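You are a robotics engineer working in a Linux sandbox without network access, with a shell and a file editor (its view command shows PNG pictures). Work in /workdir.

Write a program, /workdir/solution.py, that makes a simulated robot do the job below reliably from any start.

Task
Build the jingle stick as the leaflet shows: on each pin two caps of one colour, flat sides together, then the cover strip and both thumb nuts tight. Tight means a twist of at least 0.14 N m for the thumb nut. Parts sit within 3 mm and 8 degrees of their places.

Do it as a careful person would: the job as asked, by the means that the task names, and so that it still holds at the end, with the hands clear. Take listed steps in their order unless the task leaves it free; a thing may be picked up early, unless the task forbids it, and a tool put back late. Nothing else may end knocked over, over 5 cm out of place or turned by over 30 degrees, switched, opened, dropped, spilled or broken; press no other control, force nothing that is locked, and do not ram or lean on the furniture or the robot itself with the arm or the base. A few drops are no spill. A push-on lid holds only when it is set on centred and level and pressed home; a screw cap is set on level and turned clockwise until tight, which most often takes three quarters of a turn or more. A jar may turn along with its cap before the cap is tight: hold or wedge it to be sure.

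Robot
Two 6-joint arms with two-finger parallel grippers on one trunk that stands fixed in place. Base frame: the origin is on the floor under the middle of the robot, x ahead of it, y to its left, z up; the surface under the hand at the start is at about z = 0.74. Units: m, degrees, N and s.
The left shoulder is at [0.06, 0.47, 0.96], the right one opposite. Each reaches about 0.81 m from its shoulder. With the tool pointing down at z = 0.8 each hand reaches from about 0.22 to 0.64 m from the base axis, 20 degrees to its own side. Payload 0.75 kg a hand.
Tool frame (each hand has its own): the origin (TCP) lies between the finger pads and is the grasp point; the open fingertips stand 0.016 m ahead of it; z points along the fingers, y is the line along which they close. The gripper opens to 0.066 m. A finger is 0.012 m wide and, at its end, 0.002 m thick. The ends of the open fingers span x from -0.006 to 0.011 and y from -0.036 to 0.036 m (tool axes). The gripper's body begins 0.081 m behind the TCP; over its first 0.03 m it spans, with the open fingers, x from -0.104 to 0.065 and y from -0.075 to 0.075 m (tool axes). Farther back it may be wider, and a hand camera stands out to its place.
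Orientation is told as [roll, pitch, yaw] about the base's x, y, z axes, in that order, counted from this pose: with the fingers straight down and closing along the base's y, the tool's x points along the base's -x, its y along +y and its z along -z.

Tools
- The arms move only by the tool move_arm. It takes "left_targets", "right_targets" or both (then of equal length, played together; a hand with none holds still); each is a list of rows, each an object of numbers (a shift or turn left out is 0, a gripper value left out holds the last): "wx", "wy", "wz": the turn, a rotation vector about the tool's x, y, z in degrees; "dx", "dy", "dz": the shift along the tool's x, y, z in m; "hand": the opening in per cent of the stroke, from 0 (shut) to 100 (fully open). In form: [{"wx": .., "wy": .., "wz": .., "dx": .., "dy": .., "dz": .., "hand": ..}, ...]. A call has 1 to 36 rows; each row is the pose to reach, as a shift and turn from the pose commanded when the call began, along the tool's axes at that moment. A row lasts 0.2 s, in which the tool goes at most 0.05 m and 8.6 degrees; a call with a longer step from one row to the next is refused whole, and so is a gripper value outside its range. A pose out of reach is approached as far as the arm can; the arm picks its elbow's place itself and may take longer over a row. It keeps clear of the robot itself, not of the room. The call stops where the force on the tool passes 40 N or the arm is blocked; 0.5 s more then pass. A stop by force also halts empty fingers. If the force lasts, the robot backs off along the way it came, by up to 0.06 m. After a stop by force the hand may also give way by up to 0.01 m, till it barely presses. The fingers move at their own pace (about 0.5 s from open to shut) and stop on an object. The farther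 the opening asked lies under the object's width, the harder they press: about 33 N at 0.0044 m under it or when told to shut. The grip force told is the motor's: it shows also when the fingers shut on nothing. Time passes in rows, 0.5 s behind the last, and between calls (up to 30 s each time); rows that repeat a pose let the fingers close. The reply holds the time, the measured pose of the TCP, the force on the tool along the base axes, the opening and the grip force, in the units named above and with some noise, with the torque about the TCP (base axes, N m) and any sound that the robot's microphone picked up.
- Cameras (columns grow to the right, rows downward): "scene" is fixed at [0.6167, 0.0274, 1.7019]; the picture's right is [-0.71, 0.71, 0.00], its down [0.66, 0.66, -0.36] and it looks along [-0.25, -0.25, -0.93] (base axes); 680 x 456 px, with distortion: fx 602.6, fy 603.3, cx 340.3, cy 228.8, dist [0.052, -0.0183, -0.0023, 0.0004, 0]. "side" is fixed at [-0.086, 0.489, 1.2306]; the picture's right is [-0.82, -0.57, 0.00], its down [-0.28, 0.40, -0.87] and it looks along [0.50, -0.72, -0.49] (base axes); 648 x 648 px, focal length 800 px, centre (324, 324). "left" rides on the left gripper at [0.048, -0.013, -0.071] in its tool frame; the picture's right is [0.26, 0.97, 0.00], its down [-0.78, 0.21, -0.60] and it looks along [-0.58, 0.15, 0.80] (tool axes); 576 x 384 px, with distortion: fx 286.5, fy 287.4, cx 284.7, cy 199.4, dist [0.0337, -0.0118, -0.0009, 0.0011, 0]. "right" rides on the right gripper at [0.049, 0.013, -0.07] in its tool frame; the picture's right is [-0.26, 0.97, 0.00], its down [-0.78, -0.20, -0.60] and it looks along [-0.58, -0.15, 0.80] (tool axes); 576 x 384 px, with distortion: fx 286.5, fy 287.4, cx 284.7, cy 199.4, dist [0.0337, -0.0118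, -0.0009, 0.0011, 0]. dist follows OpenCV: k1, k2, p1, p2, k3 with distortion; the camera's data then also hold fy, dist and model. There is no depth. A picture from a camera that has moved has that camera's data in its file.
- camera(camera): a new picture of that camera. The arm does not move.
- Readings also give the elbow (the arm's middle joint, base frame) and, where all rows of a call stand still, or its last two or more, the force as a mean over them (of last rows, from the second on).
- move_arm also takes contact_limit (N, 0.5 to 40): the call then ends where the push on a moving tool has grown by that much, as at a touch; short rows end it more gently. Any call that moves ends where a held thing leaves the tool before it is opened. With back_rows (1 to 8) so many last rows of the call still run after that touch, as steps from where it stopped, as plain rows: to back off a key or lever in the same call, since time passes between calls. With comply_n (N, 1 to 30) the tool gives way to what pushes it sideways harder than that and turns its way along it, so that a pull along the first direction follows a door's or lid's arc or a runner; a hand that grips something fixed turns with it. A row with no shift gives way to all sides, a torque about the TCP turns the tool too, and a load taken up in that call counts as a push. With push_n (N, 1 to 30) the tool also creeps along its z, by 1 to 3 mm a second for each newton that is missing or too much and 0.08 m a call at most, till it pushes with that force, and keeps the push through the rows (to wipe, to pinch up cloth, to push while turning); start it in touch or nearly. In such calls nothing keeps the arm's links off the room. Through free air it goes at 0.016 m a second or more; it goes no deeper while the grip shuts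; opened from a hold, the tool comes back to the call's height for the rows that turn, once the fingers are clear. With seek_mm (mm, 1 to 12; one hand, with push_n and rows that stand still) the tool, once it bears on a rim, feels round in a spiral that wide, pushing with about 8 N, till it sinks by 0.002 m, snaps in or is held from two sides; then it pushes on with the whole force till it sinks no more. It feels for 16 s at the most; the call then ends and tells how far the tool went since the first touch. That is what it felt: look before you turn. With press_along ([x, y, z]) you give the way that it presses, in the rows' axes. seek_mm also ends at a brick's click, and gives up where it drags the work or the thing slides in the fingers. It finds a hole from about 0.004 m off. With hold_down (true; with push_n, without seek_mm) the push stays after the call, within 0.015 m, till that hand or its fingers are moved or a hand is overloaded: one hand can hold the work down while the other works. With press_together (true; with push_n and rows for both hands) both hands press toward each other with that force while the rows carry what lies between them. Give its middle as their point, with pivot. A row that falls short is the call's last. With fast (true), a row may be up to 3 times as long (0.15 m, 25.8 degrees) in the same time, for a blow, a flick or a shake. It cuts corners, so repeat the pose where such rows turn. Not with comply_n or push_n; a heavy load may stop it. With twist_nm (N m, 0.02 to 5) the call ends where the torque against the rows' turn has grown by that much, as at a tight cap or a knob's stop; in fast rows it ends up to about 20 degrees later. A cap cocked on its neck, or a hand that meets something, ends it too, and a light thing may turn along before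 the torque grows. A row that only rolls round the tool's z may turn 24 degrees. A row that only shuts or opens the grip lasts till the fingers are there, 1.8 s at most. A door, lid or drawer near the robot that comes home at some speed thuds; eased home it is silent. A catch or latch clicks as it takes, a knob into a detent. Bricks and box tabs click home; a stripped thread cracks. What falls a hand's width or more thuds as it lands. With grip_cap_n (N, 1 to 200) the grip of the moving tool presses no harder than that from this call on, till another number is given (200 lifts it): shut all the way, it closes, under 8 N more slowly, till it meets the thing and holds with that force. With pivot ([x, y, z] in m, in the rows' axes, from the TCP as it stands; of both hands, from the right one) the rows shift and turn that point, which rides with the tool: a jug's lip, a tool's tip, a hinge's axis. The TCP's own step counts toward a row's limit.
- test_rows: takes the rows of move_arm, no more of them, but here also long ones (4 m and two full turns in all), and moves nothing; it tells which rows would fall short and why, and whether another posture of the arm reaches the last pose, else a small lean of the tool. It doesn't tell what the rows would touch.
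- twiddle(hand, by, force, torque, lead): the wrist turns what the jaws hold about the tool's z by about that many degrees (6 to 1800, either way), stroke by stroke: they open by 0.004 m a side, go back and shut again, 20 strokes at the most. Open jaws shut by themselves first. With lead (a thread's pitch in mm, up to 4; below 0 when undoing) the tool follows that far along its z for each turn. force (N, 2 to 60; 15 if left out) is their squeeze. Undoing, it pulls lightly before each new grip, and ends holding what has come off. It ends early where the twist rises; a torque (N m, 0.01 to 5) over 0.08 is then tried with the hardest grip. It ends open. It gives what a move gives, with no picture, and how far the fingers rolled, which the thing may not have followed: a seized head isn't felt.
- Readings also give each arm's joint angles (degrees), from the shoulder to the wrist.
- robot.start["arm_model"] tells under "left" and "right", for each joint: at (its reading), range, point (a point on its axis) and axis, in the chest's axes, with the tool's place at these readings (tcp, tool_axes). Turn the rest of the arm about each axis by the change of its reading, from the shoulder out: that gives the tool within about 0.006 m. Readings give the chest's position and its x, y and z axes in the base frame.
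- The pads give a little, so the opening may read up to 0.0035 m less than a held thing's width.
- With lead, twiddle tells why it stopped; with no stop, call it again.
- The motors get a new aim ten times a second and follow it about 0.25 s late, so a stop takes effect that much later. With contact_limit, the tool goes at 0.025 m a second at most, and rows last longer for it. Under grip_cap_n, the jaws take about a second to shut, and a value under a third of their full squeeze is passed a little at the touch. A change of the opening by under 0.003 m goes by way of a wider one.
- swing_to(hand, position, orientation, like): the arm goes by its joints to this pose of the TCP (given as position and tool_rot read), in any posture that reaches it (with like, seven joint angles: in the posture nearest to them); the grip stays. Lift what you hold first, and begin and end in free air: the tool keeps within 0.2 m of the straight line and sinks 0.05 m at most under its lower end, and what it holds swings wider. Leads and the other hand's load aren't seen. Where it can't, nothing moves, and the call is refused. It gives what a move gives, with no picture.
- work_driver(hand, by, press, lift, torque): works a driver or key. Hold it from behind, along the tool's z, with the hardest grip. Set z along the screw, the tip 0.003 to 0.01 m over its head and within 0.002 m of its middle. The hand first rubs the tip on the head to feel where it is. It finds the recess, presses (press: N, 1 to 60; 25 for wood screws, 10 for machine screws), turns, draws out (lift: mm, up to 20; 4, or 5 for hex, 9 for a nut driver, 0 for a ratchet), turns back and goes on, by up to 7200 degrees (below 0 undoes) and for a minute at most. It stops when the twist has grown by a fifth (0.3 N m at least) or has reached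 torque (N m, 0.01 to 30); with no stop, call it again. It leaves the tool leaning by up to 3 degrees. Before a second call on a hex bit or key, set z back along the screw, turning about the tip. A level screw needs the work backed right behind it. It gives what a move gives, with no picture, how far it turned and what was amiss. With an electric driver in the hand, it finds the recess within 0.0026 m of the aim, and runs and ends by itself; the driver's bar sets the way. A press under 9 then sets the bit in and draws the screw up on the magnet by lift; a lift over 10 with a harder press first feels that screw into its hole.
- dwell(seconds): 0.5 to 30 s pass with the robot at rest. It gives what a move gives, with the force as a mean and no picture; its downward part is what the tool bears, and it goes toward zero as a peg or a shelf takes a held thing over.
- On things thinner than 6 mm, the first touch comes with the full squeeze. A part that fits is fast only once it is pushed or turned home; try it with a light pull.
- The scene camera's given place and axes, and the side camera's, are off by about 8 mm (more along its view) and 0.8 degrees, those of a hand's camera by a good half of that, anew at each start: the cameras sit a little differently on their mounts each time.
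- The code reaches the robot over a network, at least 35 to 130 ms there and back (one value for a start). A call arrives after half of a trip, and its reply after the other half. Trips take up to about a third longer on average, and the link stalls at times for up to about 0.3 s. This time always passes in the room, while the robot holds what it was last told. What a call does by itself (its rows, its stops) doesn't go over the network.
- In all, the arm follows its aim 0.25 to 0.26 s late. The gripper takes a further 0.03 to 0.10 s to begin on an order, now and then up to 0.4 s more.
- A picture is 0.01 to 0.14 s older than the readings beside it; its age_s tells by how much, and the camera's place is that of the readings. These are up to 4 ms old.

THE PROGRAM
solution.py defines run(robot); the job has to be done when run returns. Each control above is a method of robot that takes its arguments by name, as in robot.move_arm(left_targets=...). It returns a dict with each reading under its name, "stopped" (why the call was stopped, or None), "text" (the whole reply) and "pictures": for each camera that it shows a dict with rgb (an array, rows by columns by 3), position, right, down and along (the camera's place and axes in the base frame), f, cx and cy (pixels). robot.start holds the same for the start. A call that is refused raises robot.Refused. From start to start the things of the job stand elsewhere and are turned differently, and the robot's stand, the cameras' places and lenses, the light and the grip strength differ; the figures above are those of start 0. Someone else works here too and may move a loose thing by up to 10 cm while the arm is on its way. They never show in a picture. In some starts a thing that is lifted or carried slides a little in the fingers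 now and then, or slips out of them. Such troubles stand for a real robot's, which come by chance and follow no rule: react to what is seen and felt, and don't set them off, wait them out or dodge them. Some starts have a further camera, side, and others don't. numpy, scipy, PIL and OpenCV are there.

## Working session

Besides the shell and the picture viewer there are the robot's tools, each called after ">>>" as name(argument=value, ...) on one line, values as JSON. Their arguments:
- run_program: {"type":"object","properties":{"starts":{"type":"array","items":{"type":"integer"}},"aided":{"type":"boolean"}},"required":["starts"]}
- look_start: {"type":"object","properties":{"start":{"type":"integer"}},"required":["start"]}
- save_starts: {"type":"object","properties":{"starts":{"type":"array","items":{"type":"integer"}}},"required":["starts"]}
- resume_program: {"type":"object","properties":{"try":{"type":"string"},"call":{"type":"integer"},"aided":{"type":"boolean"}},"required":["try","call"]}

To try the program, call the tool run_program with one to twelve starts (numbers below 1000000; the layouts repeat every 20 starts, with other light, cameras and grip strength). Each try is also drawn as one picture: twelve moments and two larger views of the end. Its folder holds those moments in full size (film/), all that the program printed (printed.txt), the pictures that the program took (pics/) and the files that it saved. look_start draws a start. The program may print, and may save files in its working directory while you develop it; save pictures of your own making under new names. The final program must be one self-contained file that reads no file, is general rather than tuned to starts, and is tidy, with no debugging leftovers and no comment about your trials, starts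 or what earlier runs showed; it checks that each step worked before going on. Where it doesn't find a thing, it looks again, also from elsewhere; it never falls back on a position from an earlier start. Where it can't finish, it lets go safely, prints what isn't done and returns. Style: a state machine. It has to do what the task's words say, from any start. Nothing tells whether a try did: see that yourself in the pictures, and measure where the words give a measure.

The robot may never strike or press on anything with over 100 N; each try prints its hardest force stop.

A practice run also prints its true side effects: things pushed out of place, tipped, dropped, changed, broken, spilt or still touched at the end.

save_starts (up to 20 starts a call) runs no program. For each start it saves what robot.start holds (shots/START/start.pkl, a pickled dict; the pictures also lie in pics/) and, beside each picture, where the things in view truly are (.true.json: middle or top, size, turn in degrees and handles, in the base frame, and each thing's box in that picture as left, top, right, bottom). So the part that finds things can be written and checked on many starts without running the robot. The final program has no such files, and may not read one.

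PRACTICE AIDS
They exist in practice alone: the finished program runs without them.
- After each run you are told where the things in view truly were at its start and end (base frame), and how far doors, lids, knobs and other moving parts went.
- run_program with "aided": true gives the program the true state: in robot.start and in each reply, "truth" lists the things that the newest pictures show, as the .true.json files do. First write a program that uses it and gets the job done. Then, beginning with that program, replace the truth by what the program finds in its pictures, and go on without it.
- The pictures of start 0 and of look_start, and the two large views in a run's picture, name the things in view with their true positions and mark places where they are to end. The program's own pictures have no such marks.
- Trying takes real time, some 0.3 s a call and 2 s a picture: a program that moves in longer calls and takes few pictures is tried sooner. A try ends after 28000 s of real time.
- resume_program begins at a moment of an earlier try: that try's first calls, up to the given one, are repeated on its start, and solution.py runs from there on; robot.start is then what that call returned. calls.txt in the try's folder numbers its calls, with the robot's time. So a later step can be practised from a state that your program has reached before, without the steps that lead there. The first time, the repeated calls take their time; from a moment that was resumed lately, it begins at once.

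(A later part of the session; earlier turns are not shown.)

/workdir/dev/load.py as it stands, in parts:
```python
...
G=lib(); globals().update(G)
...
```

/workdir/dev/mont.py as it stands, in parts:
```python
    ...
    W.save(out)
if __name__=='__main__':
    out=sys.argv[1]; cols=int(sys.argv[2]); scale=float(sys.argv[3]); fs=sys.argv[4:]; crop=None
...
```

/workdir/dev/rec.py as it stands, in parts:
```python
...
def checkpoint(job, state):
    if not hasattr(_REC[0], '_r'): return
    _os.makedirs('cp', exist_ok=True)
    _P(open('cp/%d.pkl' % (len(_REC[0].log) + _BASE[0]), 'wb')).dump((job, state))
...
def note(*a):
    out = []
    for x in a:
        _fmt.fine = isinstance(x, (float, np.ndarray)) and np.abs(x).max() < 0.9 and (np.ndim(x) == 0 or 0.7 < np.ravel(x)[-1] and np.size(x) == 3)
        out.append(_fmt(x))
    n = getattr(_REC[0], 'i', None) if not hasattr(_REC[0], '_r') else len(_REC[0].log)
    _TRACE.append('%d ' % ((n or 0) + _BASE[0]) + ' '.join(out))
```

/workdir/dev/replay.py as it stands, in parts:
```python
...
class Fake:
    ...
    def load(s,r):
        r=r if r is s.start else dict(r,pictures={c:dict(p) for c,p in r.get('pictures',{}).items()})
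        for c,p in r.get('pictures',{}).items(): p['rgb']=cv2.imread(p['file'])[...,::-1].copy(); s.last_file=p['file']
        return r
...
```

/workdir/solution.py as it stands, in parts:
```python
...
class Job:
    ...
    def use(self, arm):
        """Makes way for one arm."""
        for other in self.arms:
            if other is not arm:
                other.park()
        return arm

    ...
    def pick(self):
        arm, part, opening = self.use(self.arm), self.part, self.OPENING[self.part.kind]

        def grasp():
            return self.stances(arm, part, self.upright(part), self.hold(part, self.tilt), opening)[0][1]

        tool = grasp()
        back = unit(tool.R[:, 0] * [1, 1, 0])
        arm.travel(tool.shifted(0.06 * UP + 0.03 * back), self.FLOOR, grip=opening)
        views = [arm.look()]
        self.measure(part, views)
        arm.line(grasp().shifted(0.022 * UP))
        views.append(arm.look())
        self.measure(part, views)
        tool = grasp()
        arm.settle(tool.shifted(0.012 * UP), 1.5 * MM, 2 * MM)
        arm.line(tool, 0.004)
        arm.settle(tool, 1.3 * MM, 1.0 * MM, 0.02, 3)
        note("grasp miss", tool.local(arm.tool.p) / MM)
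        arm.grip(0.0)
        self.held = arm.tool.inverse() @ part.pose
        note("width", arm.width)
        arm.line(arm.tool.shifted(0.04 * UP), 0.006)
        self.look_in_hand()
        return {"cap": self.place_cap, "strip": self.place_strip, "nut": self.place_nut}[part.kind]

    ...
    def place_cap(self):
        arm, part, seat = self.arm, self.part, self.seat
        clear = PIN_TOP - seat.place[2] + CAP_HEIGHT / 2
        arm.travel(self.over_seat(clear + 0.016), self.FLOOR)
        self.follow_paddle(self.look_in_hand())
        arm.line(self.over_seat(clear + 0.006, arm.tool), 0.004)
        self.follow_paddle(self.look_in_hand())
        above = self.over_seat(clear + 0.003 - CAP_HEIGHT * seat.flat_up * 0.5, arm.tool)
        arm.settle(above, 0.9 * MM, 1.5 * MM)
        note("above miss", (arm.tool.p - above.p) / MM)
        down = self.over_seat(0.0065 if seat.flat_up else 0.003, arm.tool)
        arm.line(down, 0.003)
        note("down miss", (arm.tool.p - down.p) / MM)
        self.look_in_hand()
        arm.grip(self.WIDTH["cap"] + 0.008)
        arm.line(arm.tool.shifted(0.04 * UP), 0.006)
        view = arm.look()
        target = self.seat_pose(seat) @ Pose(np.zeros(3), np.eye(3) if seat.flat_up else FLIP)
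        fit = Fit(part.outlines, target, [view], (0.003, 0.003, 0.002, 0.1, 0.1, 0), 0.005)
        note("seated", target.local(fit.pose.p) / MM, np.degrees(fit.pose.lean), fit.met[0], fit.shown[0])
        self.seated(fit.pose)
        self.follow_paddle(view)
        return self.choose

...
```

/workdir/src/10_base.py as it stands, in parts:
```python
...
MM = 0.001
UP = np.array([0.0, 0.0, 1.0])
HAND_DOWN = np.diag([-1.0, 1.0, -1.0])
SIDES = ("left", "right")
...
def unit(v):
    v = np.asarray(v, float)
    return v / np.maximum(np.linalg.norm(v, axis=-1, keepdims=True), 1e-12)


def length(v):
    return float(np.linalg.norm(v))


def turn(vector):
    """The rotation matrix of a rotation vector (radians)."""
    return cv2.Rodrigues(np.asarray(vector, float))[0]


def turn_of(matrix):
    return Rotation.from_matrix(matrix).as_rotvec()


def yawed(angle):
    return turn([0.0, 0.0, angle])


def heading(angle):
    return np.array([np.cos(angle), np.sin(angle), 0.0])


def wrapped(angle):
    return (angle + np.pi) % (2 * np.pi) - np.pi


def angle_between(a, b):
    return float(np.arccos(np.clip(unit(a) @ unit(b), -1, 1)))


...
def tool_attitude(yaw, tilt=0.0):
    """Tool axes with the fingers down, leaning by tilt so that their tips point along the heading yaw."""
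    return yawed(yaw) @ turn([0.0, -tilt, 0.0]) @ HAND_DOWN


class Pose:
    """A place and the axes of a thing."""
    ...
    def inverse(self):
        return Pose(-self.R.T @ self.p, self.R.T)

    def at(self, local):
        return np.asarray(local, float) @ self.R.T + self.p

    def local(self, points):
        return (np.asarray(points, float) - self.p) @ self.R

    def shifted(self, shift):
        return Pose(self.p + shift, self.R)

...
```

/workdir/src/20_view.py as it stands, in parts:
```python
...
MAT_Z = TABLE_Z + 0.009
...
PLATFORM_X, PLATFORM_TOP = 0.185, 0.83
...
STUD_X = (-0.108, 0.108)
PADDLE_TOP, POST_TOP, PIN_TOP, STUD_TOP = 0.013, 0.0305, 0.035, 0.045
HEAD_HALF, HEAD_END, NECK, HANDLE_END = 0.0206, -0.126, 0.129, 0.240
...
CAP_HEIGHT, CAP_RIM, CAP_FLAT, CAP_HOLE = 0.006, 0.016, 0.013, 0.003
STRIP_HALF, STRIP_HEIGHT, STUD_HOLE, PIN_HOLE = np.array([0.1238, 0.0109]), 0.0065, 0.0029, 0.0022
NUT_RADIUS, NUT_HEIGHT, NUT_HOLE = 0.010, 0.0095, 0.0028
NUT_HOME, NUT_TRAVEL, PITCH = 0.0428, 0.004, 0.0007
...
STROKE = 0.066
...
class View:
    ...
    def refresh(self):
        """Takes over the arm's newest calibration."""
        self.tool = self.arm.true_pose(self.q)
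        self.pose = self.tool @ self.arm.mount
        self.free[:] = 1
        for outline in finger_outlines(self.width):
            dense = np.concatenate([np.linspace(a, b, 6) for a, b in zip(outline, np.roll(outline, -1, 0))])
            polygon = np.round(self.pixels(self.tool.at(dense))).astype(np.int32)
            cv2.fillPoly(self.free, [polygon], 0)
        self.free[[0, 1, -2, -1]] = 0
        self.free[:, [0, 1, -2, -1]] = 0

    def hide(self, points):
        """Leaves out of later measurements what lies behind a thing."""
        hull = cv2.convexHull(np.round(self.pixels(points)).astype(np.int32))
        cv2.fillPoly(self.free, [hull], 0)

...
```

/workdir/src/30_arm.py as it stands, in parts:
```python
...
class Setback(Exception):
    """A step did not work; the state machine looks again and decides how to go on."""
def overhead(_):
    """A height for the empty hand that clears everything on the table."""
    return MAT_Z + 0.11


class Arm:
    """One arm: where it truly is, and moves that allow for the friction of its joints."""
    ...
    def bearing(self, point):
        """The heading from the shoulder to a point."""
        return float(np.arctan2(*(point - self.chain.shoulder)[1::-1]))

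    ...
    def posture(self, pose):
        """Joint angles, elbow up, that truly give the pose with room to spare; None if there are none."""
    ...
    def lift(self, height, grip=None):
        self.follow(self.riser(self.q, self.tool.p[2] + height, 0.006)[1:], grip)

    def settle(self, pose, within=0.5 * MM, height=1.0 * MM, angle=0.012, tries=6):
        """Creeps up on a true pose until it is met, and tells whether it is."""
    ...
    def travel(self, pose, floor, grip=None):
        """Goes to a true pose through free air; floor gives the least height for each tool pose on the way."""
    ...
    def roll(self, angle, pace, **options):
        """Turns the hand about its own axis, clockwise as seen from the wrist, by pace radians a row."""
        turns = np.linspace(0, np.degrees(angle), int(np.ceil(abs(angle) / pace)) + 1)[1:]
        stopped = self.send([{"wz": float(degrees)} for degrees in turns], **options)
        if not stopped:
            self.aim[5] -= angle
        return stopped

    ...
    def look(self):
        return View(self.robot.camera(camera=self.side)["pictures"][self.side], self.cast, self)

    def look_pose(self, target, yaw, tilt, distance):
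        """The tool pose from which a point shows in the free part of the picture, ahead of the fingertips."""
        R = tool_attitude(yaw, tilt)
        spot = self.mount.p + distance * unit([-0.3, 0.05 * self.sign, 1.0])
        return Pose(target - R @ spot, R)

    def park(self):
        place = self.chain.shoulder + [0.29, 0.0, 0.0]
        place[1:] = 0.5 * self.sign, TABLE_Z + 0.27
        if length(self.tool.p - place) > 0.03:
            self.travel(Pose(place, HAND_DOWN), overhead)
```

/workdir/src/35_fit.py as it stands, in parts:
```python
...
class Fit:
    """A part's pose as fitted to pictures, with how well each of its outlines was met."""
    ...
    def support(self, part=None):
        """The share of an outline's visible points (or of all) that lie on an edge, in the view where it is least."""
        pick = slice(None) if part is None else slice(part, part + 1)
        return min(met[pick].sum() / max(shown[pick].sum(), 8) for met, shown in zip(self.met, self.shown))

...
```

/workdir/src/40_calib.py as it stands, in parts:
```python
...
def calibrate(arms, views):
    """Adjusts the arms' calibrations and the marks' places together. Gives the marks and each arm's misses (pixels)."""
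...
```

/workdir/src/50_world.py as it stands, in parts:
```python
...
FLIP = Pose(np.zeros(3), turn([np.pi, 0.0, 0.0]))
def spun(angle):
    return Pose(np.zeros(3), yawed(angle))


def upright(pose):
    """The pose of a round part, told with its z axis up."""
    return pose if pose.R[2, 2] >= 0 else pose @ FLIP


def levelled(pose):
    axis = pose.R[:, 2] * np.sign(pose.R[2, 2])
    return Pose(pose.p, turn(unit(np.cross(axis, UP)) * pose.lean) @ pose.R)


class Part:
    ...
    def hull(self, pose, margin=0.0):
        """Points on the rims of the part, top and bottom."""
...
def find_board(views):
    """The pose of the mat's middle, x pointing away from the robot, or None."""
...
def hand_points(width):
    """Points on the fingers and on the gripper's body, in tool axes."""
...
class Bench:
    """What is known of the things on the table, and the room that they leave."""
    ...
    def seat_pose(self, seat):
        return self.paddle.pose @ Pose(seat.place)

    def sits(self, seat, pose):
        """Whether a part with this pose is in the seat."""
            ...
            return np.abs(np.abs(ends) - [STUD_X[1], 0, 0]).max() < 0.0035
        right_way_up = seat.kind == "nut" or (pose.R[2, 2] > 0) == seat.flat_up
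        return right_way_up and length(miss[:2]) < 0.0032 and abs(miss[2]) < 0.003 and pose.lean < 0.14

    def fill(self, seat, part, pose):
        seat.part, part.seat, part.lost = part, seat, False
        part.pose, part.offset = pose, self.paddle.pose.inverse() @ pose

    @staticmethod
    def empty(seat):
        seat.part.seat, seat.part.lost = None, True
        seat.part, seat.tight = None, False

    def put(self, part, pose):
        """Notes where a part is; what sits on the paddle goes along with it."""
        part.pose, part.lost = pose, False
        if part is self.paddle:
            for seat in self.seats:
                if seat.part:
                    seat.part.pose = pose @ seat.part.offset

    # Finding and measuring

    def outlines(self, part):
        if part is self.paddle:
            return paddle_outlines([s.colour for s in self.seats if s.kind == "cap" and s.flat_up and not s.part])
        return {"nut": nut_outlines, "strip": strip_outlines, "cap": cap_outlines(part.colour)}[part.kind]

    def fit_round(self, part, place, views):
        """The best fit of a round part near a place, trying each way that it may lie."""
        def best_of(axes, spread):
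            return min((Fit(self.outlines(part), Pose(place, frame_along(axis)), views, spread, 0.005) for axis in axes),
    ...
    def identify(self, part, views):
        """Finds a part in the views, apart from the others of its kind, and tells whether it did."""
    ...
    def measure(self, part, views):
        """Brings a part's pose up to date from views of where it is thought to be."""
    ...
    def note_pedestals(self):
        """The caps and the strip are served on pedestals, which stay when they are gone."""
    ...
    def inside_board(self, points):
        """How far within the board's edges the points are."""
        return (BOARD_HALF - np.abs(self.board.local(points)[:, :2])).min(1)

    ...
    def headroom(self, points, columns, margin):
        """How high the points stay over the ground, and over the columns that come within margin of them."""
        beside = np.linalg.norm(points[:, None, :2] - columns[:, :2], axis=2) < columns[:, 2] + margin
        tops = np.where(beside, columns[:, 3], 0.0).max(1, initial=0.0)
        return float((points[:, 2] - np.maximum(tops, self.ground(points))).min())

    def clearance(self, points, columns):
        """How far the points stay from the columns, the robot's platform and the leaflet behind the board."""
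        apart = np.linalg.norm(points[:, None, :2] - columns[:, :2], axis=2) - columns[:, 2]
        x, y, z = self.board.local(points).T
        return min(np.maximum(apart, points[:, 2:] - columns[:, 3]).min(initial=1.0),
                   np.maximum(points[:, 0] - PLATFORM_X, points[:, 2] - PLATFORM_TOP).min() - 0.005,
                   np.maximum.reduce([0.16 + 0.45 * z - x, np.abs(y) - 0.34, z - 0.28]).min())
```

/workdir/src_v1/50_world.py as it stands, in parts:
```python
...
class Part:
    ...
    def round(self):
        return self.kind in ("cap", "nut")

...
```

```bash
cd /workdir; python3 - <<'E'
p='src/50_world.py'; s=open(p).read()
a=s.index('    def clearance(self')
s=s[:a]+'''    @staticmethod
    def clearance(points, columns):
        """How far the points stay from the columns."""
        apart = np.linalg.norm(points[:, None, :2] - columns[:, :2], axis=2) - columns[:, 2]
        return float(np.maximum(apart, points[:, 2:] - columns[:, 3]).min(initial=1.0))

    def elbow_room(self, points):
        """How far the points stay from the robot's platform, and from the room behind and beside the board in which the
        leaflet and other things may stand."""
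        x, y, z = self.board.local(points).T
        return min(np.maximum(points[:, 0] - PLATFORM_X, points[:, 2] - PLATFORM_TOP).min() - 0.005,
                   np.maximum.reduce([0.17 + 0.5 * z - x, np.abs(y) - 0.32, z - 0.28]).min(),
                   np.maximum.reduce([0.05 - x, 0.38 - np.abs(y), z - 0.045]).min())


'''
open(p,'w').write(s)
E
cat > src/55_plan.py <<'E'
# ----------------------------------------------------------------------------------------------------------------------
# Planning: which arm grips a part, and how
# ----------------------------------------------------------------------------------------------------------------------

def shortfall(value, wanted, scale):
    return max(0.0, wanted - value) / scale


def tool_yaw(tool):
    return float(np.arctan2(-tool.R[0, 1], tool.R[1, 1]))


class Grip:
    """A way to take a part: the arm, its tool's heading and lean, and what it costs."""

    def __init__(self, arm, yaw, tilt, cost):
        self.arm, self.yaw, self.tilt, self.cost = arm, yaw, tilt, cost


class Planner:
    PAD = np.array([0.0025, 0.0, 0.0118])
    TILTS = np.radians([0, 8, 16, 22, 28, 34])
    SPINS = np.radians(np.arange(-180, 180, 15))
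    STEEPEST = np.radians(35)

    def __init__(self, bench, arms):
        self.bench, self.arms = bench, arms

    def strain(self, arm, tool, width, columns, margin):
        """The cost of a tool pose: a twisted wrist, a stretched arm, little room. It is infinite if the pose won't do."""
        across = wrapped(tool_yaw(tool) - arm.bearing(tool.p))
        slack = min(arm.slack(tool), arm.slack(tool.shifted(0.04 * UP)))
        if abs(across) > np.radians(140) or slack < margin or angle_between(tool.R[:, 2], -UP) > self.STEEPEST + 0.03:
            return np.inf
        points = tool.at(hand_points(width))
        room = self.bench.clearance(points, columns)
        if room < -0.003:
            return np.inf
        return (0.3 * across ** 2 + shortfall(slack, 0.03, 0.04) + shortfall(room, 0.005, 0.002)
                + shortfall(self.bench.elbow_room(points), 0.005, 0.02))

    def easiest(self, arm, tools, width, columns, margin):
        """The cheapest of the tool poses that the arm can take up, as (cost, pose), or None."""
        costs = [self.strain(arm, tool, width, columns, margin) for tool in tools]
        return next(((costs[k], tools[k]) for k in np.argsort(costs)[:5]
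                     if costs[k] < np.inf and arm.posture(tools[k]) is not None), None)

    @staticmethod
    def grip_line(part, pose):
        """The heading that the tool must keep to, one way or the other; None for a round part that lies flat."""
        if not part.round:
            return pose.yaw
        return float(np.arctan2(pose.R[1, 2], pose.R[0, 2])) if pose.lean > 0.12 else None

    def grasp(self, part, pose, yaw, tilt, along=None):
        """The tool pose that grips a part lying at pose, heading about yaw, with the fingertips clear of what is below."""
        line = self.grip_line(part, pose)
        if line is not None:
            yaw = line + np.pi * np.round(wrapped(yaw - line) / np.pi)
        if part.round:
            rise = 0.0015 if part.kind == "nut" else -0.0025 if pose.R[2, 2] > 0 else 0.001
            spot = pose.p + UP * (rise if line is None else 0.0)
        elif part.kind == "strip":
            spot = pose.at(UP * STRIP_HEIGHT / 2)
        else:
            spot = pose.at([0.035 if along is None else along, 0.0, 0.007])
        R = tool_attitude(yaw, tilt)
        tool = Pose(spot - R @ self.PAD, R)
        columns = self.bench.columns(part)
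        below = columns[columns[:, 3] < part.hull(pose)[:, 2].min() + 0.0025]
        tips = tool.at(np.concatenate([hand_points(width)[:12] for width in (part.width, part.opening)]))
        return tool.shifted(UP * shortfall(self.bench.headroom(tips, below, 0.0), 0.0009, 1.0))

    def grips(self, arm, part, pose):
        """Ways for an arm to take a part lying at pose, the most upright first."""
        line, columns = self.grip_line(part, pose), self.bench.columns(part)
        if line is None:
            choices = [(self.SPINS, tilt) for tilt in self.TILTS]
        else:
            tilts = sorted({*self.TILTS, *-self.TILTS}, key=abs)
            choices = [([yaw], tilt) for tilt in tilts for yaw in (line, line + np.pi)]
        for yaws, tilt in choices:
            if arm.slack(self.grasp(part, pose, arm.bearing(pose.p) if line is None else yaws[0], tilt)) > 0:
                best = self.easiest(arm, [self.grasp(part, pose, yaw, tilt) for yaw in yaws], part.opening, columns, 0.008)
                if best:
                    yield Grip(arm, tool_yaw(best[1]), tilt, best[0] + 3 * abs(tilt))

    def stance(self, arm, part, held, target, margin=0.0):
        """The easiest tool pose that puts a part, held like this, at target or a pose as good, as (cost, pose), or None."""
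        spins = self.SPINS if part.round else (0.0, np.pi) if part.kind == "strip" else (0.0,)
        tools = [target @ spun(spin) @ held.inverse() for spin in spins]
        return self.easiest(arm, tools, part.width + 0.008, self.bench.columns(part), margin)

    def tippable(self, held):
        """How a part would be held if it leaned in the hand no more than the hand can make up for."""
        axis, lean = held.R[:, 2], angle_between(held.R[:, 2], -UP)
        return Pose(held.p, turn(unit(np.cross(axis, -UP)) * max(0.0, lean - self.STEEPEST)) @ held.R)

    def route(self, part, pose, target, tipping=False):
        """The best grip that brings a part from pose to target, or None. With tipping it may be let go aslant."""
        options = []
        for arm in self.arms:
            if length((target.p - arm.chain.shoulder)[:2]) > 0.72:
                continue
            for grip in self.grips(arm, part, pose):
                if options and 3 * abs(grip.tilt) > min(option.cost for option in options):
                    break
                held = self.grasp(part, pose, grip.yaw, grip.tilt).inverse() @ upright(pose)
                lean = angle_between(held.R[:, 2], -UP)
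                stance = self.stance(arm, part, self.tippable(held) if tipping else held, target, 0.012)
                if stance:
                    grip.cost += stance[0] + 2 * lean + 12 * shortfall(self.STEEPEST, lean, 1.0)
                    options.append(grip)
        return min(options, key=lambda option: option.cost, default=None)

    # Places on the mat

    def spots(self, part, pitch):
        """Poses in which a part would lie free on the mat, with the room round it: (room, pose)."""
        board, columns = self.bench.board, self.bench.columns(part)
        own = part.columns(Pose(np.zeros(3)))
        own = own[::2] if len(own) > 1 else own
        if part.round:
            yaws, z = [0.0], part.hull(Pose(np.zeros(3)))[:, 2].max()
        else:
            lengthwise = board.yaw + np.pi / 2 + np.pi * np.round(wrapped(part.pose.yaw - board.yaw - np.pi / 2) / np.pi)
            yaws, z = lengthwise + np.radians([0, -7, 7, -14, 14]), 0.0
        for x in np.arange(-0.12, 0.121, pitch):
            for y in np.arange(-0.32, 0.321, 0.02):
                for yaw in yaws:
                    pose = Pose(board.at([x, y, z]), yawed(yaw))
                    centres = pose.at(own[:, :3] * [1, 1, 0])
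                    borne = own[:, 0] < NECK
                    if (self.bench.inside_board(centres) - own[:, 2])[borne].min() > 0.004:
                        apart = np.linalg.norm(centres[:, None, :2] - columns[:, :2], axis=2) - columns[:, 2]
                        yield (apart - own[:, 2:3]).min(initial=1.0), pose

    def turners(self, paddle):
        """For each stud of a paddle with this pose, the arm that turns its nut, and the least slack that they have."""
        studs = paddle.at([[x, 0, NUT_HOME + 0.013] for x in STUD_X])
        arms = self.arms if studs[0, 1] > studs[1, 1] else self.arms[::-1]
        return arms, min(arm.slack(Pose(stud, HAND_DOWN)) for arm, stud in zip(arms, studs))

    def workable(self):
        """Whether the paddle lies flat, and so that one hand can hold it while the other turns a nut, either way round."""
        paddle = self.bench.paddle.pose
        return paddle.lean < 0.02 and self.turners(paddle)[1] > 0.012

    def paddle_move(self):
        """The grip and the target of a move that makes the paddle workable, or None."""
        paddle, options = self.bench.paddle, []
        for room, pose in self.spots(paddle, 0.01):
            slack = self.turners(pose)[1]
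            if room > 0.008 and slack > 0.02:
                edge = self.bench.inside_board(pose.at([[x, 0, 0] for x in STUD_X])).min()
                cost = (shortfall(room, 0.03, 0.008) + shortfall(slack, 0.06, 0.02) + shortfall(edge, 0.04, 0.01)
                        + 4 * length(pose.p - paddle.pose.p) + abs(np.cos(pose.yaw - self.bench.board.yaw)))
                options.append((cost, pose))
        for _, pose in sorted(options, key=lambda option: option[0])[:25]:
            grip = self.route(paddle, paddle.pose, pose)
            if grip:
                return grip, pose
        return None

    def staging(self, part, near):
        """Free places on the mat for a part, the handiest first: within easy reach of the arms that are nearest to the
        points in near, and not far from the first of these."""
        arms = [min(self.arms, key=lambda arm: length(point - arm.chain.shoulder)) for point in near]

        def cost(room, pose):
            slack = min(arm.slack(Pose(pose.p, HAND_DOWN)) for arm in arms)
            return (shortfall(room, 0.04, 0.01) + shortfall(slack, 0.04, 0.02) + 3 * length(pose.p - near[0])
                    + shortfall(self.bench.inside_board(pose.p[None])[0], 0.05, 0.01))

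        spots = [spot for spot in self.spots(part, 0.02) if spot[0] > 0.012]
        return [pose for _, pose in sorted(spots, key=lambda spot: cost(*spot))]

    def detour(self, part, target):
        """The grip and the place of a move after which a part lies flat and can be taken to target, or None."""
        for spot in self.staging(part, [part.pose.p, target.p])[:12]:
            grip = self.route(part, part.pose, spot, tipping=True)
            if grip and self.route(part, spot, target):
                return grip, spot
        return None


E
cat > src/60_job.py <<'E'
# ----------------------------------------------------------------------------------------------------------------------
# The job: a state machine. Each state is a method that returns the next one.
# ----------------------------------------------------------------------------------------------------------------------

class Job:
    WIDE_LOOKS = ((0.32, 0.3, -12), (0.5, 0.3, 5), (0.48, 0.05, 20), (0.32, 0.02, -5))
    CLOSE_LOOKS = ((0, -12, 0.30), (55, -12, 0.24), (100, 0, 0.19), (20, 0, 0.16), (0, 22, 0.19), (-25, -20, 0.19),
                   (-60, -10, 0.22), (-100, 0, 0.19), (0, 10, 0.17))
    MOST_SETBACKS = 30
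    WRIST_SWING = np.radians(140)
    TIGHT = 0.14

    def __init__(self, robot):
        self.robot = robot
        self.arms = [Arm(robot, side) for side in SIDES]
        self.bench = Bench()
        self.planner = Planner(self.bench, self.arms)
        self.setbacks = 0
        self.seat = self.part = self.grip = self.spot = self.arm = self.held = None
        self.strokes = self.wrist_friction = 0

    def run(self, state):
        while state:
            checkpoint(self, state.__name__)
            note("==", state.__name__, self.part, self.seat and self.seat.name)
            try:
                state = state()
            except Setback as setback:
                print(f"{state.__name__}: {setback}")
                note("SETBACK", setback)
                self.setbacks += 1
                state = self.recover if self.setbacks < self.MOST_SETBACKS else self.finish

    # Looking round

    def use(self, arm):
        """Makes way for one arm."""
        for other in self.arms:
            if other is not arm:
                other.park()
        return arm

    def look_from(self, arm, pose):
        """A picture from a pose, or None if the hand can't be there."""
        points = pose.at(hand_points(STROKE))
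        if arm.posture(pose) is None or self.bench.clearance(points, self.bench.columns()) < 0.015:
            return None
        if self.bench.board and self.bench.elbow_room(points) < 0.005:
            return None
        self.use(arm).travel(pose, overhead, STROKE)
        return arm.look()

    def look_at(self, point, distance, spin=0.0, arms=None):
        """A picture of a point, by the nearest arm that can take it, or None."""
        for arm in arms or sorted(self.arms, key=lambda arm: length(point - arm.chain.shoulder)):
            for tilt in np.radians([0, 15, -12, 30]):
                view = self.look_from(arm, arm.look_pose(point, arm.bearing(point) + spin, tilt, distance))
                if view:
                    return view
        return None

    def sweep(self, shift=(0.0, 0.0)):
        """Wide pictures of the table."""
        for arm in self.arms:
            for x, y, tilt in self.WIDE_LOOKS:
                point = np.array([x + shift[0], (y + shift[1]) * arm.sign, MAT_Z])
                view = self.look_from(arm, arm.look_pose(point, 0.0, np.radians(tilt), 0.36))
                if view:
                    yield view

    def survey(self):
        """Calibrates both arms on what they see, and finds the parts."""
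        bench, views = self.bench, list(self.sweep())
        bench.board = find_board(views)
        for arm in self.arms[::-1]:
            marks = np.array([mark["place"] for mark in calibrate(self.arms, views)[0]])
            if len(marks) < 5 or not bench.board:
                bench.board = None
                raise Setback("the kit was not seen")
            marks = marks[np.argsort(np.linalg.norm(marks - arm.chain.shoulder, axis=1))]
            targets = [marks[:4].mean(0), marks[4:10].mean(0), marks[:8].mean(0)]
            for k, (spin, tilt, distance) in enumerate(self.CLOSE_LOOKS):
                poses = (arm.look_pose(target, arm.bearing(target) + arm.sign * np.radians(spin), np.radians(tilt), distance)
                         for target in (targets[k % 2], targets[2], targets[0]))
                views += [view for view in [next(filter(None, (self.look_from(arm, pose) for pose in poses)), None)] if view]
        misses = calibrate(self.arms, views)[1]
        note("calibration", {side: (len(m), round(float(np.median(m)), 2)) for side, m in misses.items()})
        bench.board = find_board(views) or bench.board
        for part in [bench.paddle] + bench.loose:
            if not bench.identify(part, views):
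                part.pose = Pose(bench.board.p)
        bench.note_pedestals()
        return self.choose

    def search(self):
        """Looks for a lost part: where it was, round about there, and then all over the table."""
        part = self.part
        near, distance = np.r_[part.pose.p[:2], MAT_Z], 0.2 if part.round else 0.3

        def views():
            yield self.look_at(near, distance)
            yield self.look_at(near, distance + 0.07, 1.2)
            for angle in np.arange(0.0, 6.0, np.pi / 2):
                yield self.look_at(near + 0.11 * heading(angle), distance + 0.03, -0.5)
            yield from self.sweep()
            yield from self.sweep((0.05, 0.17))

        if not any(self.bench.identify(part, [view]) for view in views() if view):
            self.setbacks += 10
            raise Setback(f"the {part} was not found")
        return self.choose

    # Deciding

    def choose(self):
        """Decides on the next step."""
        bench, planner = self.bench, self.planner
        self.seat = self.spot = None
        if bench.paddle.lost:
            self.part = bench.paddle
            return self.search
        move = not planner.workable() and planner.paddle_move()
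        if move:
            self.part, (self.grip, self.spot) = bench.paddle, move
            return self.pick
        self.seat = next((seat for seat in bench.seats if not seat.part), None)
        if self.seat:
            return self.fetch
        self.seat = next((seat for seat in bench.seats if seat.kind == "nut" and not seat.tight), None)
        return self.hold_paddle if self.seat else self.finish

    def fetch(self):
        """Decides which part fills the next seat, and how it gets there."""
        bench, planner, seat = self.bench, self.planner, self.seat
        target = bench.seat_pose(seat)
        parts = [part for part in bench.loose if (part.kind, part.colour) == (seat.kind, seat.colour) and not part.seat]
        ready = [part for part in parts if not part.lost and (part.kind != "cap" or part.flat_up == seat.flat_up)]
        for part in ready:
            if bench.sits(seat, part.pose):
                bench.fill(seat, part, part.pose)
                return self.choose
        routes = [(grip, part) for part in ready if (grip := planner.route(part, part.pose, target))]
        if routes:
            self.grip, self.part = min(routes, key=lambda route: route[0].cost)
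            return self.pick
        for self.part in ready:
            detour = planner.detour(self.part, target)
            if detour:
                self.grip, self.spot = detour
                return self.pick
        for self.part in parts:
            if self.part.lost:
                return self.search
        print(f"there is no way to bring {seat.name} to its place")
        return self.finish

    # Taking a part

    def pick(self):
        bench, part, grip = self.bench, self.part, self.grip
        arm = self.arm = self.use(grip.arm)
        planned, views = part.pose, []
        note("grip", arm.side, np.degrees(grip.yaw), np.degrees(grip.tilt), grip.cost, self.spot and self.spot.p)

        def grasp():
            return self.planner.grasp(part, part.pose, grip.yaw, grip.tilt)

        back, up = (0.03, 0.06) if part.round else (0.06, 0.09)
        lookouts = (grasp().shifted(up * UP - share * back * heading(grip.yaw)) for share in (1, 0.5, 0))
        arm.travel(next((pose for pose in lookouts if arm.posture(pose) is not None), grasp().shifted(0.04 * UP)),
                   overhead, part.opening)
        for height in (0.024 if part is not bench.paddle else 0.035, 0.012):
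            views.append(arm.look())
            bench.measure(part, views)
            if length(part.pose.p - planned.p) > 0.012 or angle_between(part.pose.R[:, 2], planned.R[:, 2]) % 3.0 > 0.3:
                return self.choose
            arm.line(grasp().shifted(height * UP))
        arm.settle(grasp().shifted(0.012 * UP), 1.5 * MM, 2 * MM)
        arm.line(grasp(), 0.004)
        arm.settle(grasp(), 1.3 * MM, 0.7 * MM, 0.02, 4)
        note("grasp miss", grasp().local(arm.tool.p) / MM, arm.force)
        arm.grip(0.0)
        note("width", arm.width, arm.squeeze)
        if abs(arm.width - part.width) > 0.003:
            part.lost = True
            raise Setback(f"the fingers did not close on the {part}")
        self.held = arm.tool.inverse() @ part.pose
        self.held.p[1] = 0.0
        arm.lift(0.028)
        self.look_in_hand()
        if self.spot:
            return self.set_down
        return self.place_strip if part is bench.strip else self.place_round

    def look_in_hand(self):
        """Checks that the part is still held and measures how. Gives the picture, with the part left out."""
        arm, part = self.arm, self.part
        view = arm.look()
        spread = (0.004, 0.002, 0.004, 0.05, 0.2, 0.05) if part.round else (0.004, 0.001, 0.003, 0.03, 0.05, 0.02)
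        fit = Fit(self.bench.outlines(part), self.held, [view], spread, 0.004, [view.tool])
        note("in hand", fit.pose.p / MM, "slid", (fit.pose.p - self.held.p) / MM, np.degrees(turn_of(fit.pose.R @ self.held.R.T)), fit.met[0], fit.shown[0], arm.width, arm.squeeze)
        if abs(arm.width - part.width) > 0.003 or fit.support() < 0.45:
            raise Setback(f"the {part} is not in the hand as it was")
        self.held = fit.pose
        view.hide(part.hull(view.tool @ self.held, 0.002))
        return view

    def held_upright(self):
        return self.held if (self.arm.tool @ self.held).R[2, 2] >= 0 else self.held @ FLIP

    def carry(self, pose):
        """Carries the held part low, but over everything on the way."""
        bench, columns = self.bench, self.bench.columns(self.part)
        points = np.concatenate([self.part.hull(self.held), hand_points(self.part.width)])

        def floor(tool):
            beyond = bench.inside_board(tool.p[None])[0] < 0
            return tool.p[2] + (0.05 if beyond else 0.016) - bench.headroom(tool.at(points), columns, 0.02)

        self.arm.travel(pose, floor)

    def over(self, target, height, held=None, keep=True):
        """The tool pose that holds the part at a height over target: with keep, the one nearest to the present pose."""
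        held = held or self.held_upright()
        if keep:
            spin = turn_of(target.R.T @ self.arm.tool.R @ held.R)[2]
            tool = target @ spun(spin if self.part.round else np.pi * np.round(spin / np.pi)) @ held.inverse()
        else:
            stance = self.planner.stance(self.arm, self.part, held, target)
            if not stance:
                raise Setback(f"the {self.part} can't be brought to its place as it is held")
            tool = stance[1]
        return tool.shifted(height * UP)

    def let_go(self):
        """Opens the fingers a little, and lifts them clear."""
        arm, part = self.arm, self.part
        self.bench.put(part, arm.tool @ self.held)
        self.held = None
        arm.grip(part.width + 0.009)
        arm.lift(0.045)

    # Putting a part in place

    def place_round(self):
        """Threads a cap onto its pin or a nut onto its stud."""
        bench, arm, part, seat = self.bench, self.arm, self.part, self.seat
        tip = PIN_TOP + CAP_HEIGHT / 2 if part.kind == "cap" else STUD_TOP + NUT_HEIGHT / 2
        clear = tip - seat.place[2]
        self.carry(self.over(bench.seat_pose(seat), clear + 0.018, keep=False))
        for height in (clear + 0.007, clear + 0.002):
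            bench.measure(bench.paddle, [self.look_in_hand()])
            arm.line(self.over(bench.seat_pose(seat), height), 0.004)
        target = bench.seat_pose(seat)
        above = self.over(target, clear + 0.002)
        arm.settle(above, 0.9 * MM if part.kind == "cap" else 0.5 * MM, 1.2 * MM, 0.02, 10)
        note("above miss", (arm.tool.p - above.p) / MM)
        down = self.over(target, 0.001)
        columns = bench.columns(part)
        tips = down.at(hand_points(part.width)[:12])
        gap = bench.headroom(tips, columns[columns[:, 3] < target.p[2]], 0.003)
        down = down.shifted(UP * shortfall(gap, 0.002, 1.0))
        arm.line(down, 0.003)
        note("down miss", (arm.tool.p - down.p) / MM, arm.force)
        self.let_go()
        return self.check_seat

    def place_strip(self):
        """Lowers the strip over the studs; if it lands on them instead, it is lifted and aimed anew."""
        bench, arm, seat = self.bench, self.arm, self.seat
        clear = STUD_TOP - POST_TOP
        for attempt, shift in enumerate([0, 0, 1.2, -1.2, 0, 2.2, -2.2]):
            if attempt in (0, 1, 4):
                above = self.over(bench.seat_pose(seat), clear + 0.018, keep=attempt > 0)
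                back = -heading(tool_yaw(above))
                aside = [above.shifted(0.09 * back + side * 0.045 * np.cross(UP, back)) for side in (arm.sign, -arm.sign)]
                self.carry(next((pose for pose in aside if arm.posture(pose) is not None), above))
                bench.measure(bench.paddle, [self.look_in_hand()])
                self.carry(self.over(bench.seat_pose(seat), clear + 0.008))
                self.look_in_hand()
            target = bench.seat_pose(seat) @ Pose([shift * MM, 0.0, 0.0])
            arm.settle(self.over(target, clear + 0.002), 0.5 * MM, 1.0 * MM, 0.005, 14)
            note("above", (target.inverse() @ arm.tool @ self.held).p / MM, np.degrees(turn_of((target.inverse() @ arm.tool @ self.held).R)))
            for height in (clear - 0.003, clear - 0.008):
                arm.line(self.over(target, height), 0.002)
            self.look_in_hand()
            ends = target.local((arm.tool @ self.held).at([[x, 0, 0] for x in STUD_X]))[:, 2]
            note("ends", ends / MM, arm.force)
            if ends.max() < clear - 0.004:
                arm.line(arm.tool.shifted(UP * (0.001 - ends.mean())), 0.002)
                self.let_go()
                return self.check_seat
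            arm.lift(0.012)
        raise Setback("the strip does not go onto the studs")

    def check_seat(self):
        """Looks whether the part that was let go sits where it should."""
        bench, arm, part, seat = self.bench, self.arm, self.part, self.seat
        bench.put(part, Pose(bench.seat_pose(seat).p, part.pose.R))
        views = [arm.look()]
        second = self.look_at(part.pose.p, 0.16 if part.round else 0.24, arms=[arm])
        views += [second] if second else []
        bench.measure(part, views)
        bench.fill(seat, part, part.pose)
        pose = part.pose
        try:
            bench.measure(bench.paddle, views)
        finally:
            bench.empty(seat)
        bench.put(part, pose)
        note("seated", bench.seat_pose(seat).local(pose.p) / MM, np.degrees(pose.lean))
        if not bench.sits(seat, pose):
            raise Setback(f"{seat.name} does not sit right")
        bench.fill(seat, part, pose)
        return self.choose

    def set_down(self):
        """Lays the held part on a free place of the mat."""
        bench, arm, part = self.bench, self.arm, self.part
        held = self.planner.tippable(self.held_upright())
        spots = ([self.spot] if self.spot else []) + self.planner.staging(part, [arm.tool.p])[:40]
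        spot = next((spot for spot in spots if self.planner.stance(arm, part, held, spot)), None)
        if not spot:
            raise Setback(f"there is no place to put the {part} down")
        self.carry(self.over(spot, 0.025, held, keep=False))
        self.look_in_hand()
        down = self.over(spot, 0.0, self.planner.tippable(self.held_upright()))
        points = down.at(np.concatenate([part.hull(self.held), hand_points(part.width)]))
        down = down.shifted(UP * (MAT_Z + 0.0005 - points[:, 2].min()))
        arm.line(down.shifted(0.008 * UP), 0.006)
        arm.line(down, 0.003)
        arm.settle(down, 3 * MM, 0.8 * MM, 0.03, 2)
        self.let_go()
        bench.put(part, levelled(Pose(spot.p, part.pose.R)))
        part.lost = True
        return self.search

    # Screwing the nuts down

    def hold_paddle(self):
        """One hand takes hold of the paddle's far end, leaning away from the hand that will turn the nut."""
        bench, paddle, x = self.bench, self.bench.paddle, self.seat.place[0]
        arms = self.planner.turners(paddle.pose)[0]
        self.arm, holder = arms if x < 0 else arms[::-1]
        self.part, yaw = self.seat.part, paddle.pose.yaw + np.pi * (x < 0)

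        def grasp():
            return self.planner.grasp(paddle, paddle.pose, yaw, np.radians(25), -np.sign(x) * 0.104)

        self.use(holder).travel(grasp().shifted(0.075 * UP), overhead, paddle.opening)
        bench.measure(paddle, [holder.look()])
        holder.settle(grasp().shifted(0.045 * UP), 1.5 * MM, 3 * MM, 0.02)
        holder.line(grasp(), 0.005)
        holder.settle(grasp(), 0.8 * MM, 1.0 * MM, 0.015)
        holder.grip(0.0)
        note("holder", holder.width, holder.squeeze)
        if abs(holder.width - paddle.width) > 0.003:
            raise Setback("the fingers did not close on the paddle")
        self.strokes = 0
        nut = self.seat.part.pose.p
        R = tool_attitude(self.arm.bearing(nut))
        self.arm.travel(Pose(nut + 0.05 * UP, R), overhead, self.part.opening)
        self.arm.roll(np.radians(20), 0.1)
        self.wrist_friction = self.arm.twist
        note("wrist friction", self.wrist_friction)
        return self.run_down

    def regrip_nut(self, wrist):
        """Turns the open hand back to a wrist angle and grips the nut with the wrist's axis on the stud's."""
        arm, seat = self.arm, self.seat
        arm.grip(self.part.width + 0.014)
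        arm.roll(arm.q[5] - wrist, 0.4)
        sunk = min(self.strokes * self.WRIST_SWING / np.pi * PITCH, NUT_TRAVEL)
        guess = Pose(np.r_[self.part.pose.p[:2], self.bench.seat_pose(seat).p[2] - sunk])
        for _ in range(2):
            fit = Fit(nut_outlines, guess, [arm.look()], (0.004, 0.004, 0.0006, 0.01, 0.01, 0), 0.005)
            note("nut", fit.pose.p, fit.met[0], fit.shown[0])
            if fit.support() < 0.6:
                self.bench.empty(seat)
                raise Setback(f"{seat.name} is not on its stud")
            self.part.pose = Pose(fit.pose.p)
            tool = Pose(np.r_[fit.pose.p[:2], guess.p[2] + 0.0138], tool_attitude(tool_yaw(arm.tool)))
            if arm.tool.p[2] < tool.p[2] + 0.015:
                break
            arm.line(tool.shifted(0.012 * UP))
        arm.settle(tool, 0.7 * MM, 0.7 * MM, 0.015)
        arm.grip(0.0)
        if abs(arm.width - self.part.width) > 0.002:
            raise Setback(f"the fingers did not close on {seat.name}")

    def run_down(self):
        """One stroke of the wrist, until the nut meets the strip."""
        self.regrip_nut(self.WRIST_SWING)
        stopped = self.arm.roll(2 * self.WRIST_SWING, 0.25, twist_nm=0.12)
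        note("stroke", self.strokes, np.degrees(self.arm.q[5]), self.arm.twist, self.arm.force, self.arm.width)
        self.strokes += 1
        if self.strokes > 16:
            raise Setback(f"{self.seat.name} does not get tight")
        return self.tighten if stopped or self.strokes > 9 else self.run_down

    def tighten(self):
        """Turns on in small steps until the twist is well beyond what is asked."""
        arm, twists = self.arm, [0.0]
        self.regrip_nut(max(arm.q[5], 0.0))
        while len(twists) < 16 and twists[-1] < 1.7 * self.TIGHT:
            arm.roll(np.radians(5), 0.1)
            twists.append(arm.twist - self.wrist_friction)
        note("twists", np.array(twists), arm.width)
        return self.check_nut if max(twists) > 1.3 * self.TIGHT else self.run_down

    def check_nut(self):
        """Lets go of everything, and looks whether the nut is down on the strip."""
        bench, seat, part = self.bench, self.seat, self.part
        self.withdraw()
        views = [self.look_at(part.pose.p, 0.16, spin, [self.arm]) for spin in (-0.7, 0.7)]
        views = [view for view in views if view] or [self.arm.look()]
        bench.measure(part, views)
        pose = part.pose
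        bench.measure(bench.paddle, views)
        bench.fill(seat, part, pose)
        note("nut home", bench.paddle.pose.local(pose.p) / MM, np.degrees(pose.lean))
        if bench.paddle.pose.local(pose.p)[2] > NUT_HOME + 0.0022:
            raise Setback(f"{seat.name} is stuck above the strip")
        seat.tight = True
        return self.choose

    # Setbacks and the end

    def withdraw(self):
        """Opens each hand that is down among the parts and carries nothing, and lifts it clear."""
        for arm in sorted(self.arms, key=lambda arm: arm is not self.arm):
            height = overhead(None) - 0.02 - arm.tool.p[2]
            if height > 0.005 and not (self.held and arm is self.arm):
                arm.grip(min(arm.width + 0.012, STROKE))
                arm.lift(height)

    def recover(self):
        """Gets the hands clear, and notes what became of a part that was being carried."""
        arm, part = self.arm, self.part
        self.spot = None
        if self.held:
            arm.grip(0.0)
            self.bench.put(part, arm.tool @ self.held)
            if arm.width > part.width - 0.012:
                arm.lift(0.025)
                return self.set_down
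            self.held, part.lost = None, True
        self.withdraw()
        return self.choose if self.bench.board else self.survey

    def finish(self):
        """Lets go, takes the hands away, and tells what is not done."""
        try:
            if self.held:
                self.let_go()
            self.withdraw()
            for arm in self.arms:
                arm.park()
        except Setback as setback:
            print(f"the hands may not be clear: {setback}")
        left = [f"{seat.name} is not {'tight' if seat.part else 'in place'}" for seat in self.bench.seats
                if not seat.part or (seat.kind == "nut" and not seat.tight)]
        print("Not done: " + "; ".join(left) if left else "The jingle stick is built.")
        return None


def run(robot):
    job = Job(robot)
    job.run(job.survey)
E
cat > dev/t4.py <<'E'
# offline: plans for all layouts from the truth
from load import *
import time,glob
G['note']=lambda *a:None
def bench_of(s):
    st=pickle.load(open(f'/workdir/shots/{s}/start.pkl','rb'))
    class R: start=st
    job=Job(R); b=job.bench; T={}
    for f in glob.glob(f'/workdir/shots/{s}/pics/*.true.json'):
        for t in json.load(open(f))['things']: T[(t['name'],tuple(np.round(t['centre'],3)))]=t
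    for t in T.values():
        c,yaw,n=np.array(t['centre']),np.radians(t['yaw']),t['name']
        if 'board' in n: b.board=Pose([*c[:2],MAT_Z],yawed(yaw+np.pi/2))
        elif 'paddle' in n: b.put(b.paddle,Pose(np.r_[c[:2],MAT_Z]-0.057*heading(yaw),yawed(yaw)))
        elif 'strip' in n: b.put(b.strip,Pose(c-UP*.003,yawed(yaw)))
        elif 'cap' in n or 'nut' in n:
            part=next(p for p in b.loose if p.lost and (p.kind=='nut' if 'nut' in n else p.colour==n.split()[0]))
            tilt=np.radians(t['tilt']); b.put(part,Pose(c,turn([tilt+(np.pi if 'cap' in n else 0),0,0])))
    b.note_pedestals(); return job
if __name__=='__main__':
  for s in map(int,sys.argv[1:]):
    job=bench_of(s); b,pl=job.bench,job.planner; t=time.time(); out=[]
    print(s,'lost',[str(p) for p in b.loose if p.lost],'slack %.3f'%pl.turners(b.paddle.pose)[1],end=' ')
    for k in range(30):
        st=job.choose()
        if st==job.fetch: st=st()
        if st!=job.pick: out.append(st.__name__); break
        g=job.grip; out.append('%s%s%d/%.1f'%(str(job.part)[0] if job.part.kind=='cap' else job.part.kind,g.arm.side[0].upper(),round(np.degrees(g.tilt)),g.cost))
        if job.spot:
            out[-1]+='->(%.3f %.3f %d)'%(*job.spot.p[:2],np.degrees(job.spot.yaw)); b.put(job.part,job.spot)
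            if job.part is b.paddle: out[-1]+='s%.3f'%pl.turners(job.spot)[1]
        else: b.fill(job.seat,job.part,b.seat_pose(job.seat))
    print(' '.join(out),'%.0fs'%(time.time()-t),flush=True)
E
cd dev; python3 t4.py 0 1 2 3 4 5 6 7 8 9 > /tmp/a.txt 2>&1 & python3 t4.py 10 11 12 13 14 15 16 17 18 19 > /tmp/b.txt 2>&1; wait; cat /tmp/a.txt /tmp/b.txt
```

```text
0 lost [] slack -0.098 paddleR0/0.4->(0.270 -0.115 90)s0.077 bR0/3.8 bR0/0.9 yL22/5.2 gR0/3.2 rR0/3.2 yR0/0.9 gL8/1.8 rL0/0.9 stripR0/0.2 nutR0/0.0 nutL-34/8.4->(0.330 -0.015 0) nutR0/0.0 hold_paddle 5s
Traceback (most recent call last):
  File "/workdir/dev/t4.py", line 22, in <module>
    job=bench_of(s); b,pl=job.bench,job.planner; t=time.time(); out=[]
  File "/workdir/dev/t4.py", line 12, in bench_of
    c,yaw,n=np.array(t['centre']),np.radians(t['yaw']),t['name']
                                             ~^^^^^^^
KeyError: 'yaw'
10 lost [] slack -0.031 there is no way to bring the upper blue cap to its place
paddleR16/1.9->(0.487 0.020 -99)s0.037 bL0/3.9 bR0/0.0->(0.286 0.007 0) finish 3s
11 lost [] slack -0.025 paddleR0/0.4->(0.266 -0.133 -89)s0.063 bL0/3.4 bR0/0.9 yL16/4.9 gR0/3.3 rR0/3.2 yR0/0.9 gR22/3.1 rR16/2.4 stripR0/0.3 nutL0/0.0 nutR0/1.8 hold_paddle 6s
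12 lost [] slack -0.015 paddleR0/0.4->(0.261 -0.132 -87)s0.066 bL0/3.4 bR0/0.9 yL16/4.9 gR0/3.3 rR0/3.2 yR0/0.9 gR22/3.0 rR16/2.4 stripR0/0.3 nutR0/0.0 nutR0/0.9 hold_paddle 5s
13 lost [] slack 0.100 bL0/3.3 bR22/2.9 yL0/3.3 gR0/3.3 rR0/3.2 yR8/1.8 gL0/1.2 rL16/2.3 stripL0/0.2 nutL0/1.5 nutR0/0.0 hold_paddle 5s
14 lost [] slack -0.076 paddleR0/0.4->(0.275 -0.129 -89)s0.063 bR0/3.2 bR0/0.9 yL16/4.6 gR0/3.3 rR0/3.2 yR0/0.9 gR8/1.8 rR8/1.6 stripR0/0.3 nutR0/0.0 nutL8/0.7->(0.292 0.051 0) nutR0/0.1 hold_paddle 4s
15 lost [] slack 0.082 bL0/3.3 bR22/3.2 yL0/3.3 gR0/3.7 rR0/3.2 yR16/2.3 gL8/1.7 rL16/2.6 stripL8/0.9 nutL0/0.3 nutR0/0.0 hold_paddle 3s
16 lost [] slack -0.155 paddleR0/0.3->(0.285 -0.015 90)s0.159 bR8/3.9 bR0/0.9 yL0/3.2 gR0/3.2 rR0/3.3 yR0/0.9 gL0/0.9 rL0/1.1 stripR0/0.2 nutR0/0.0 nutR8/1.1 hold_paddle 3s
17 lost [] slack 0.046 bL8/4.0 bR0/0.9 yL16/4.9 gR0/3.3 rR0/3.3 yR0/0.9 gL22/3.3 rR22/3.0 stripR0/0.3 nutL0/0.1 nutR0/0.0 hold_paddle 3s
18 lost [] slack 0.098 bL0/3.3 bR16/2.7 yL0/3.3 gR0/3.3 rR0/3.2 yR8/1.8 gL8/1.6 rL16/2.5 stripL0/0.5 nutL0/0.0 nutR0/0.1 hold_paddle 3s
19 lost [] slack -0.027 paddleR0/0.3->(0.271 -0.128 -90)s0.065 bL0/3.4 bR0/0.9 yL16/4.6 gR0/3.3 rR0/3.2 yR0/0.9 gR22/3.2 rR16/2.5 stripR0/0.2 nutL0/0.0 nutR0/0.2 hold_paddle 4s
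```

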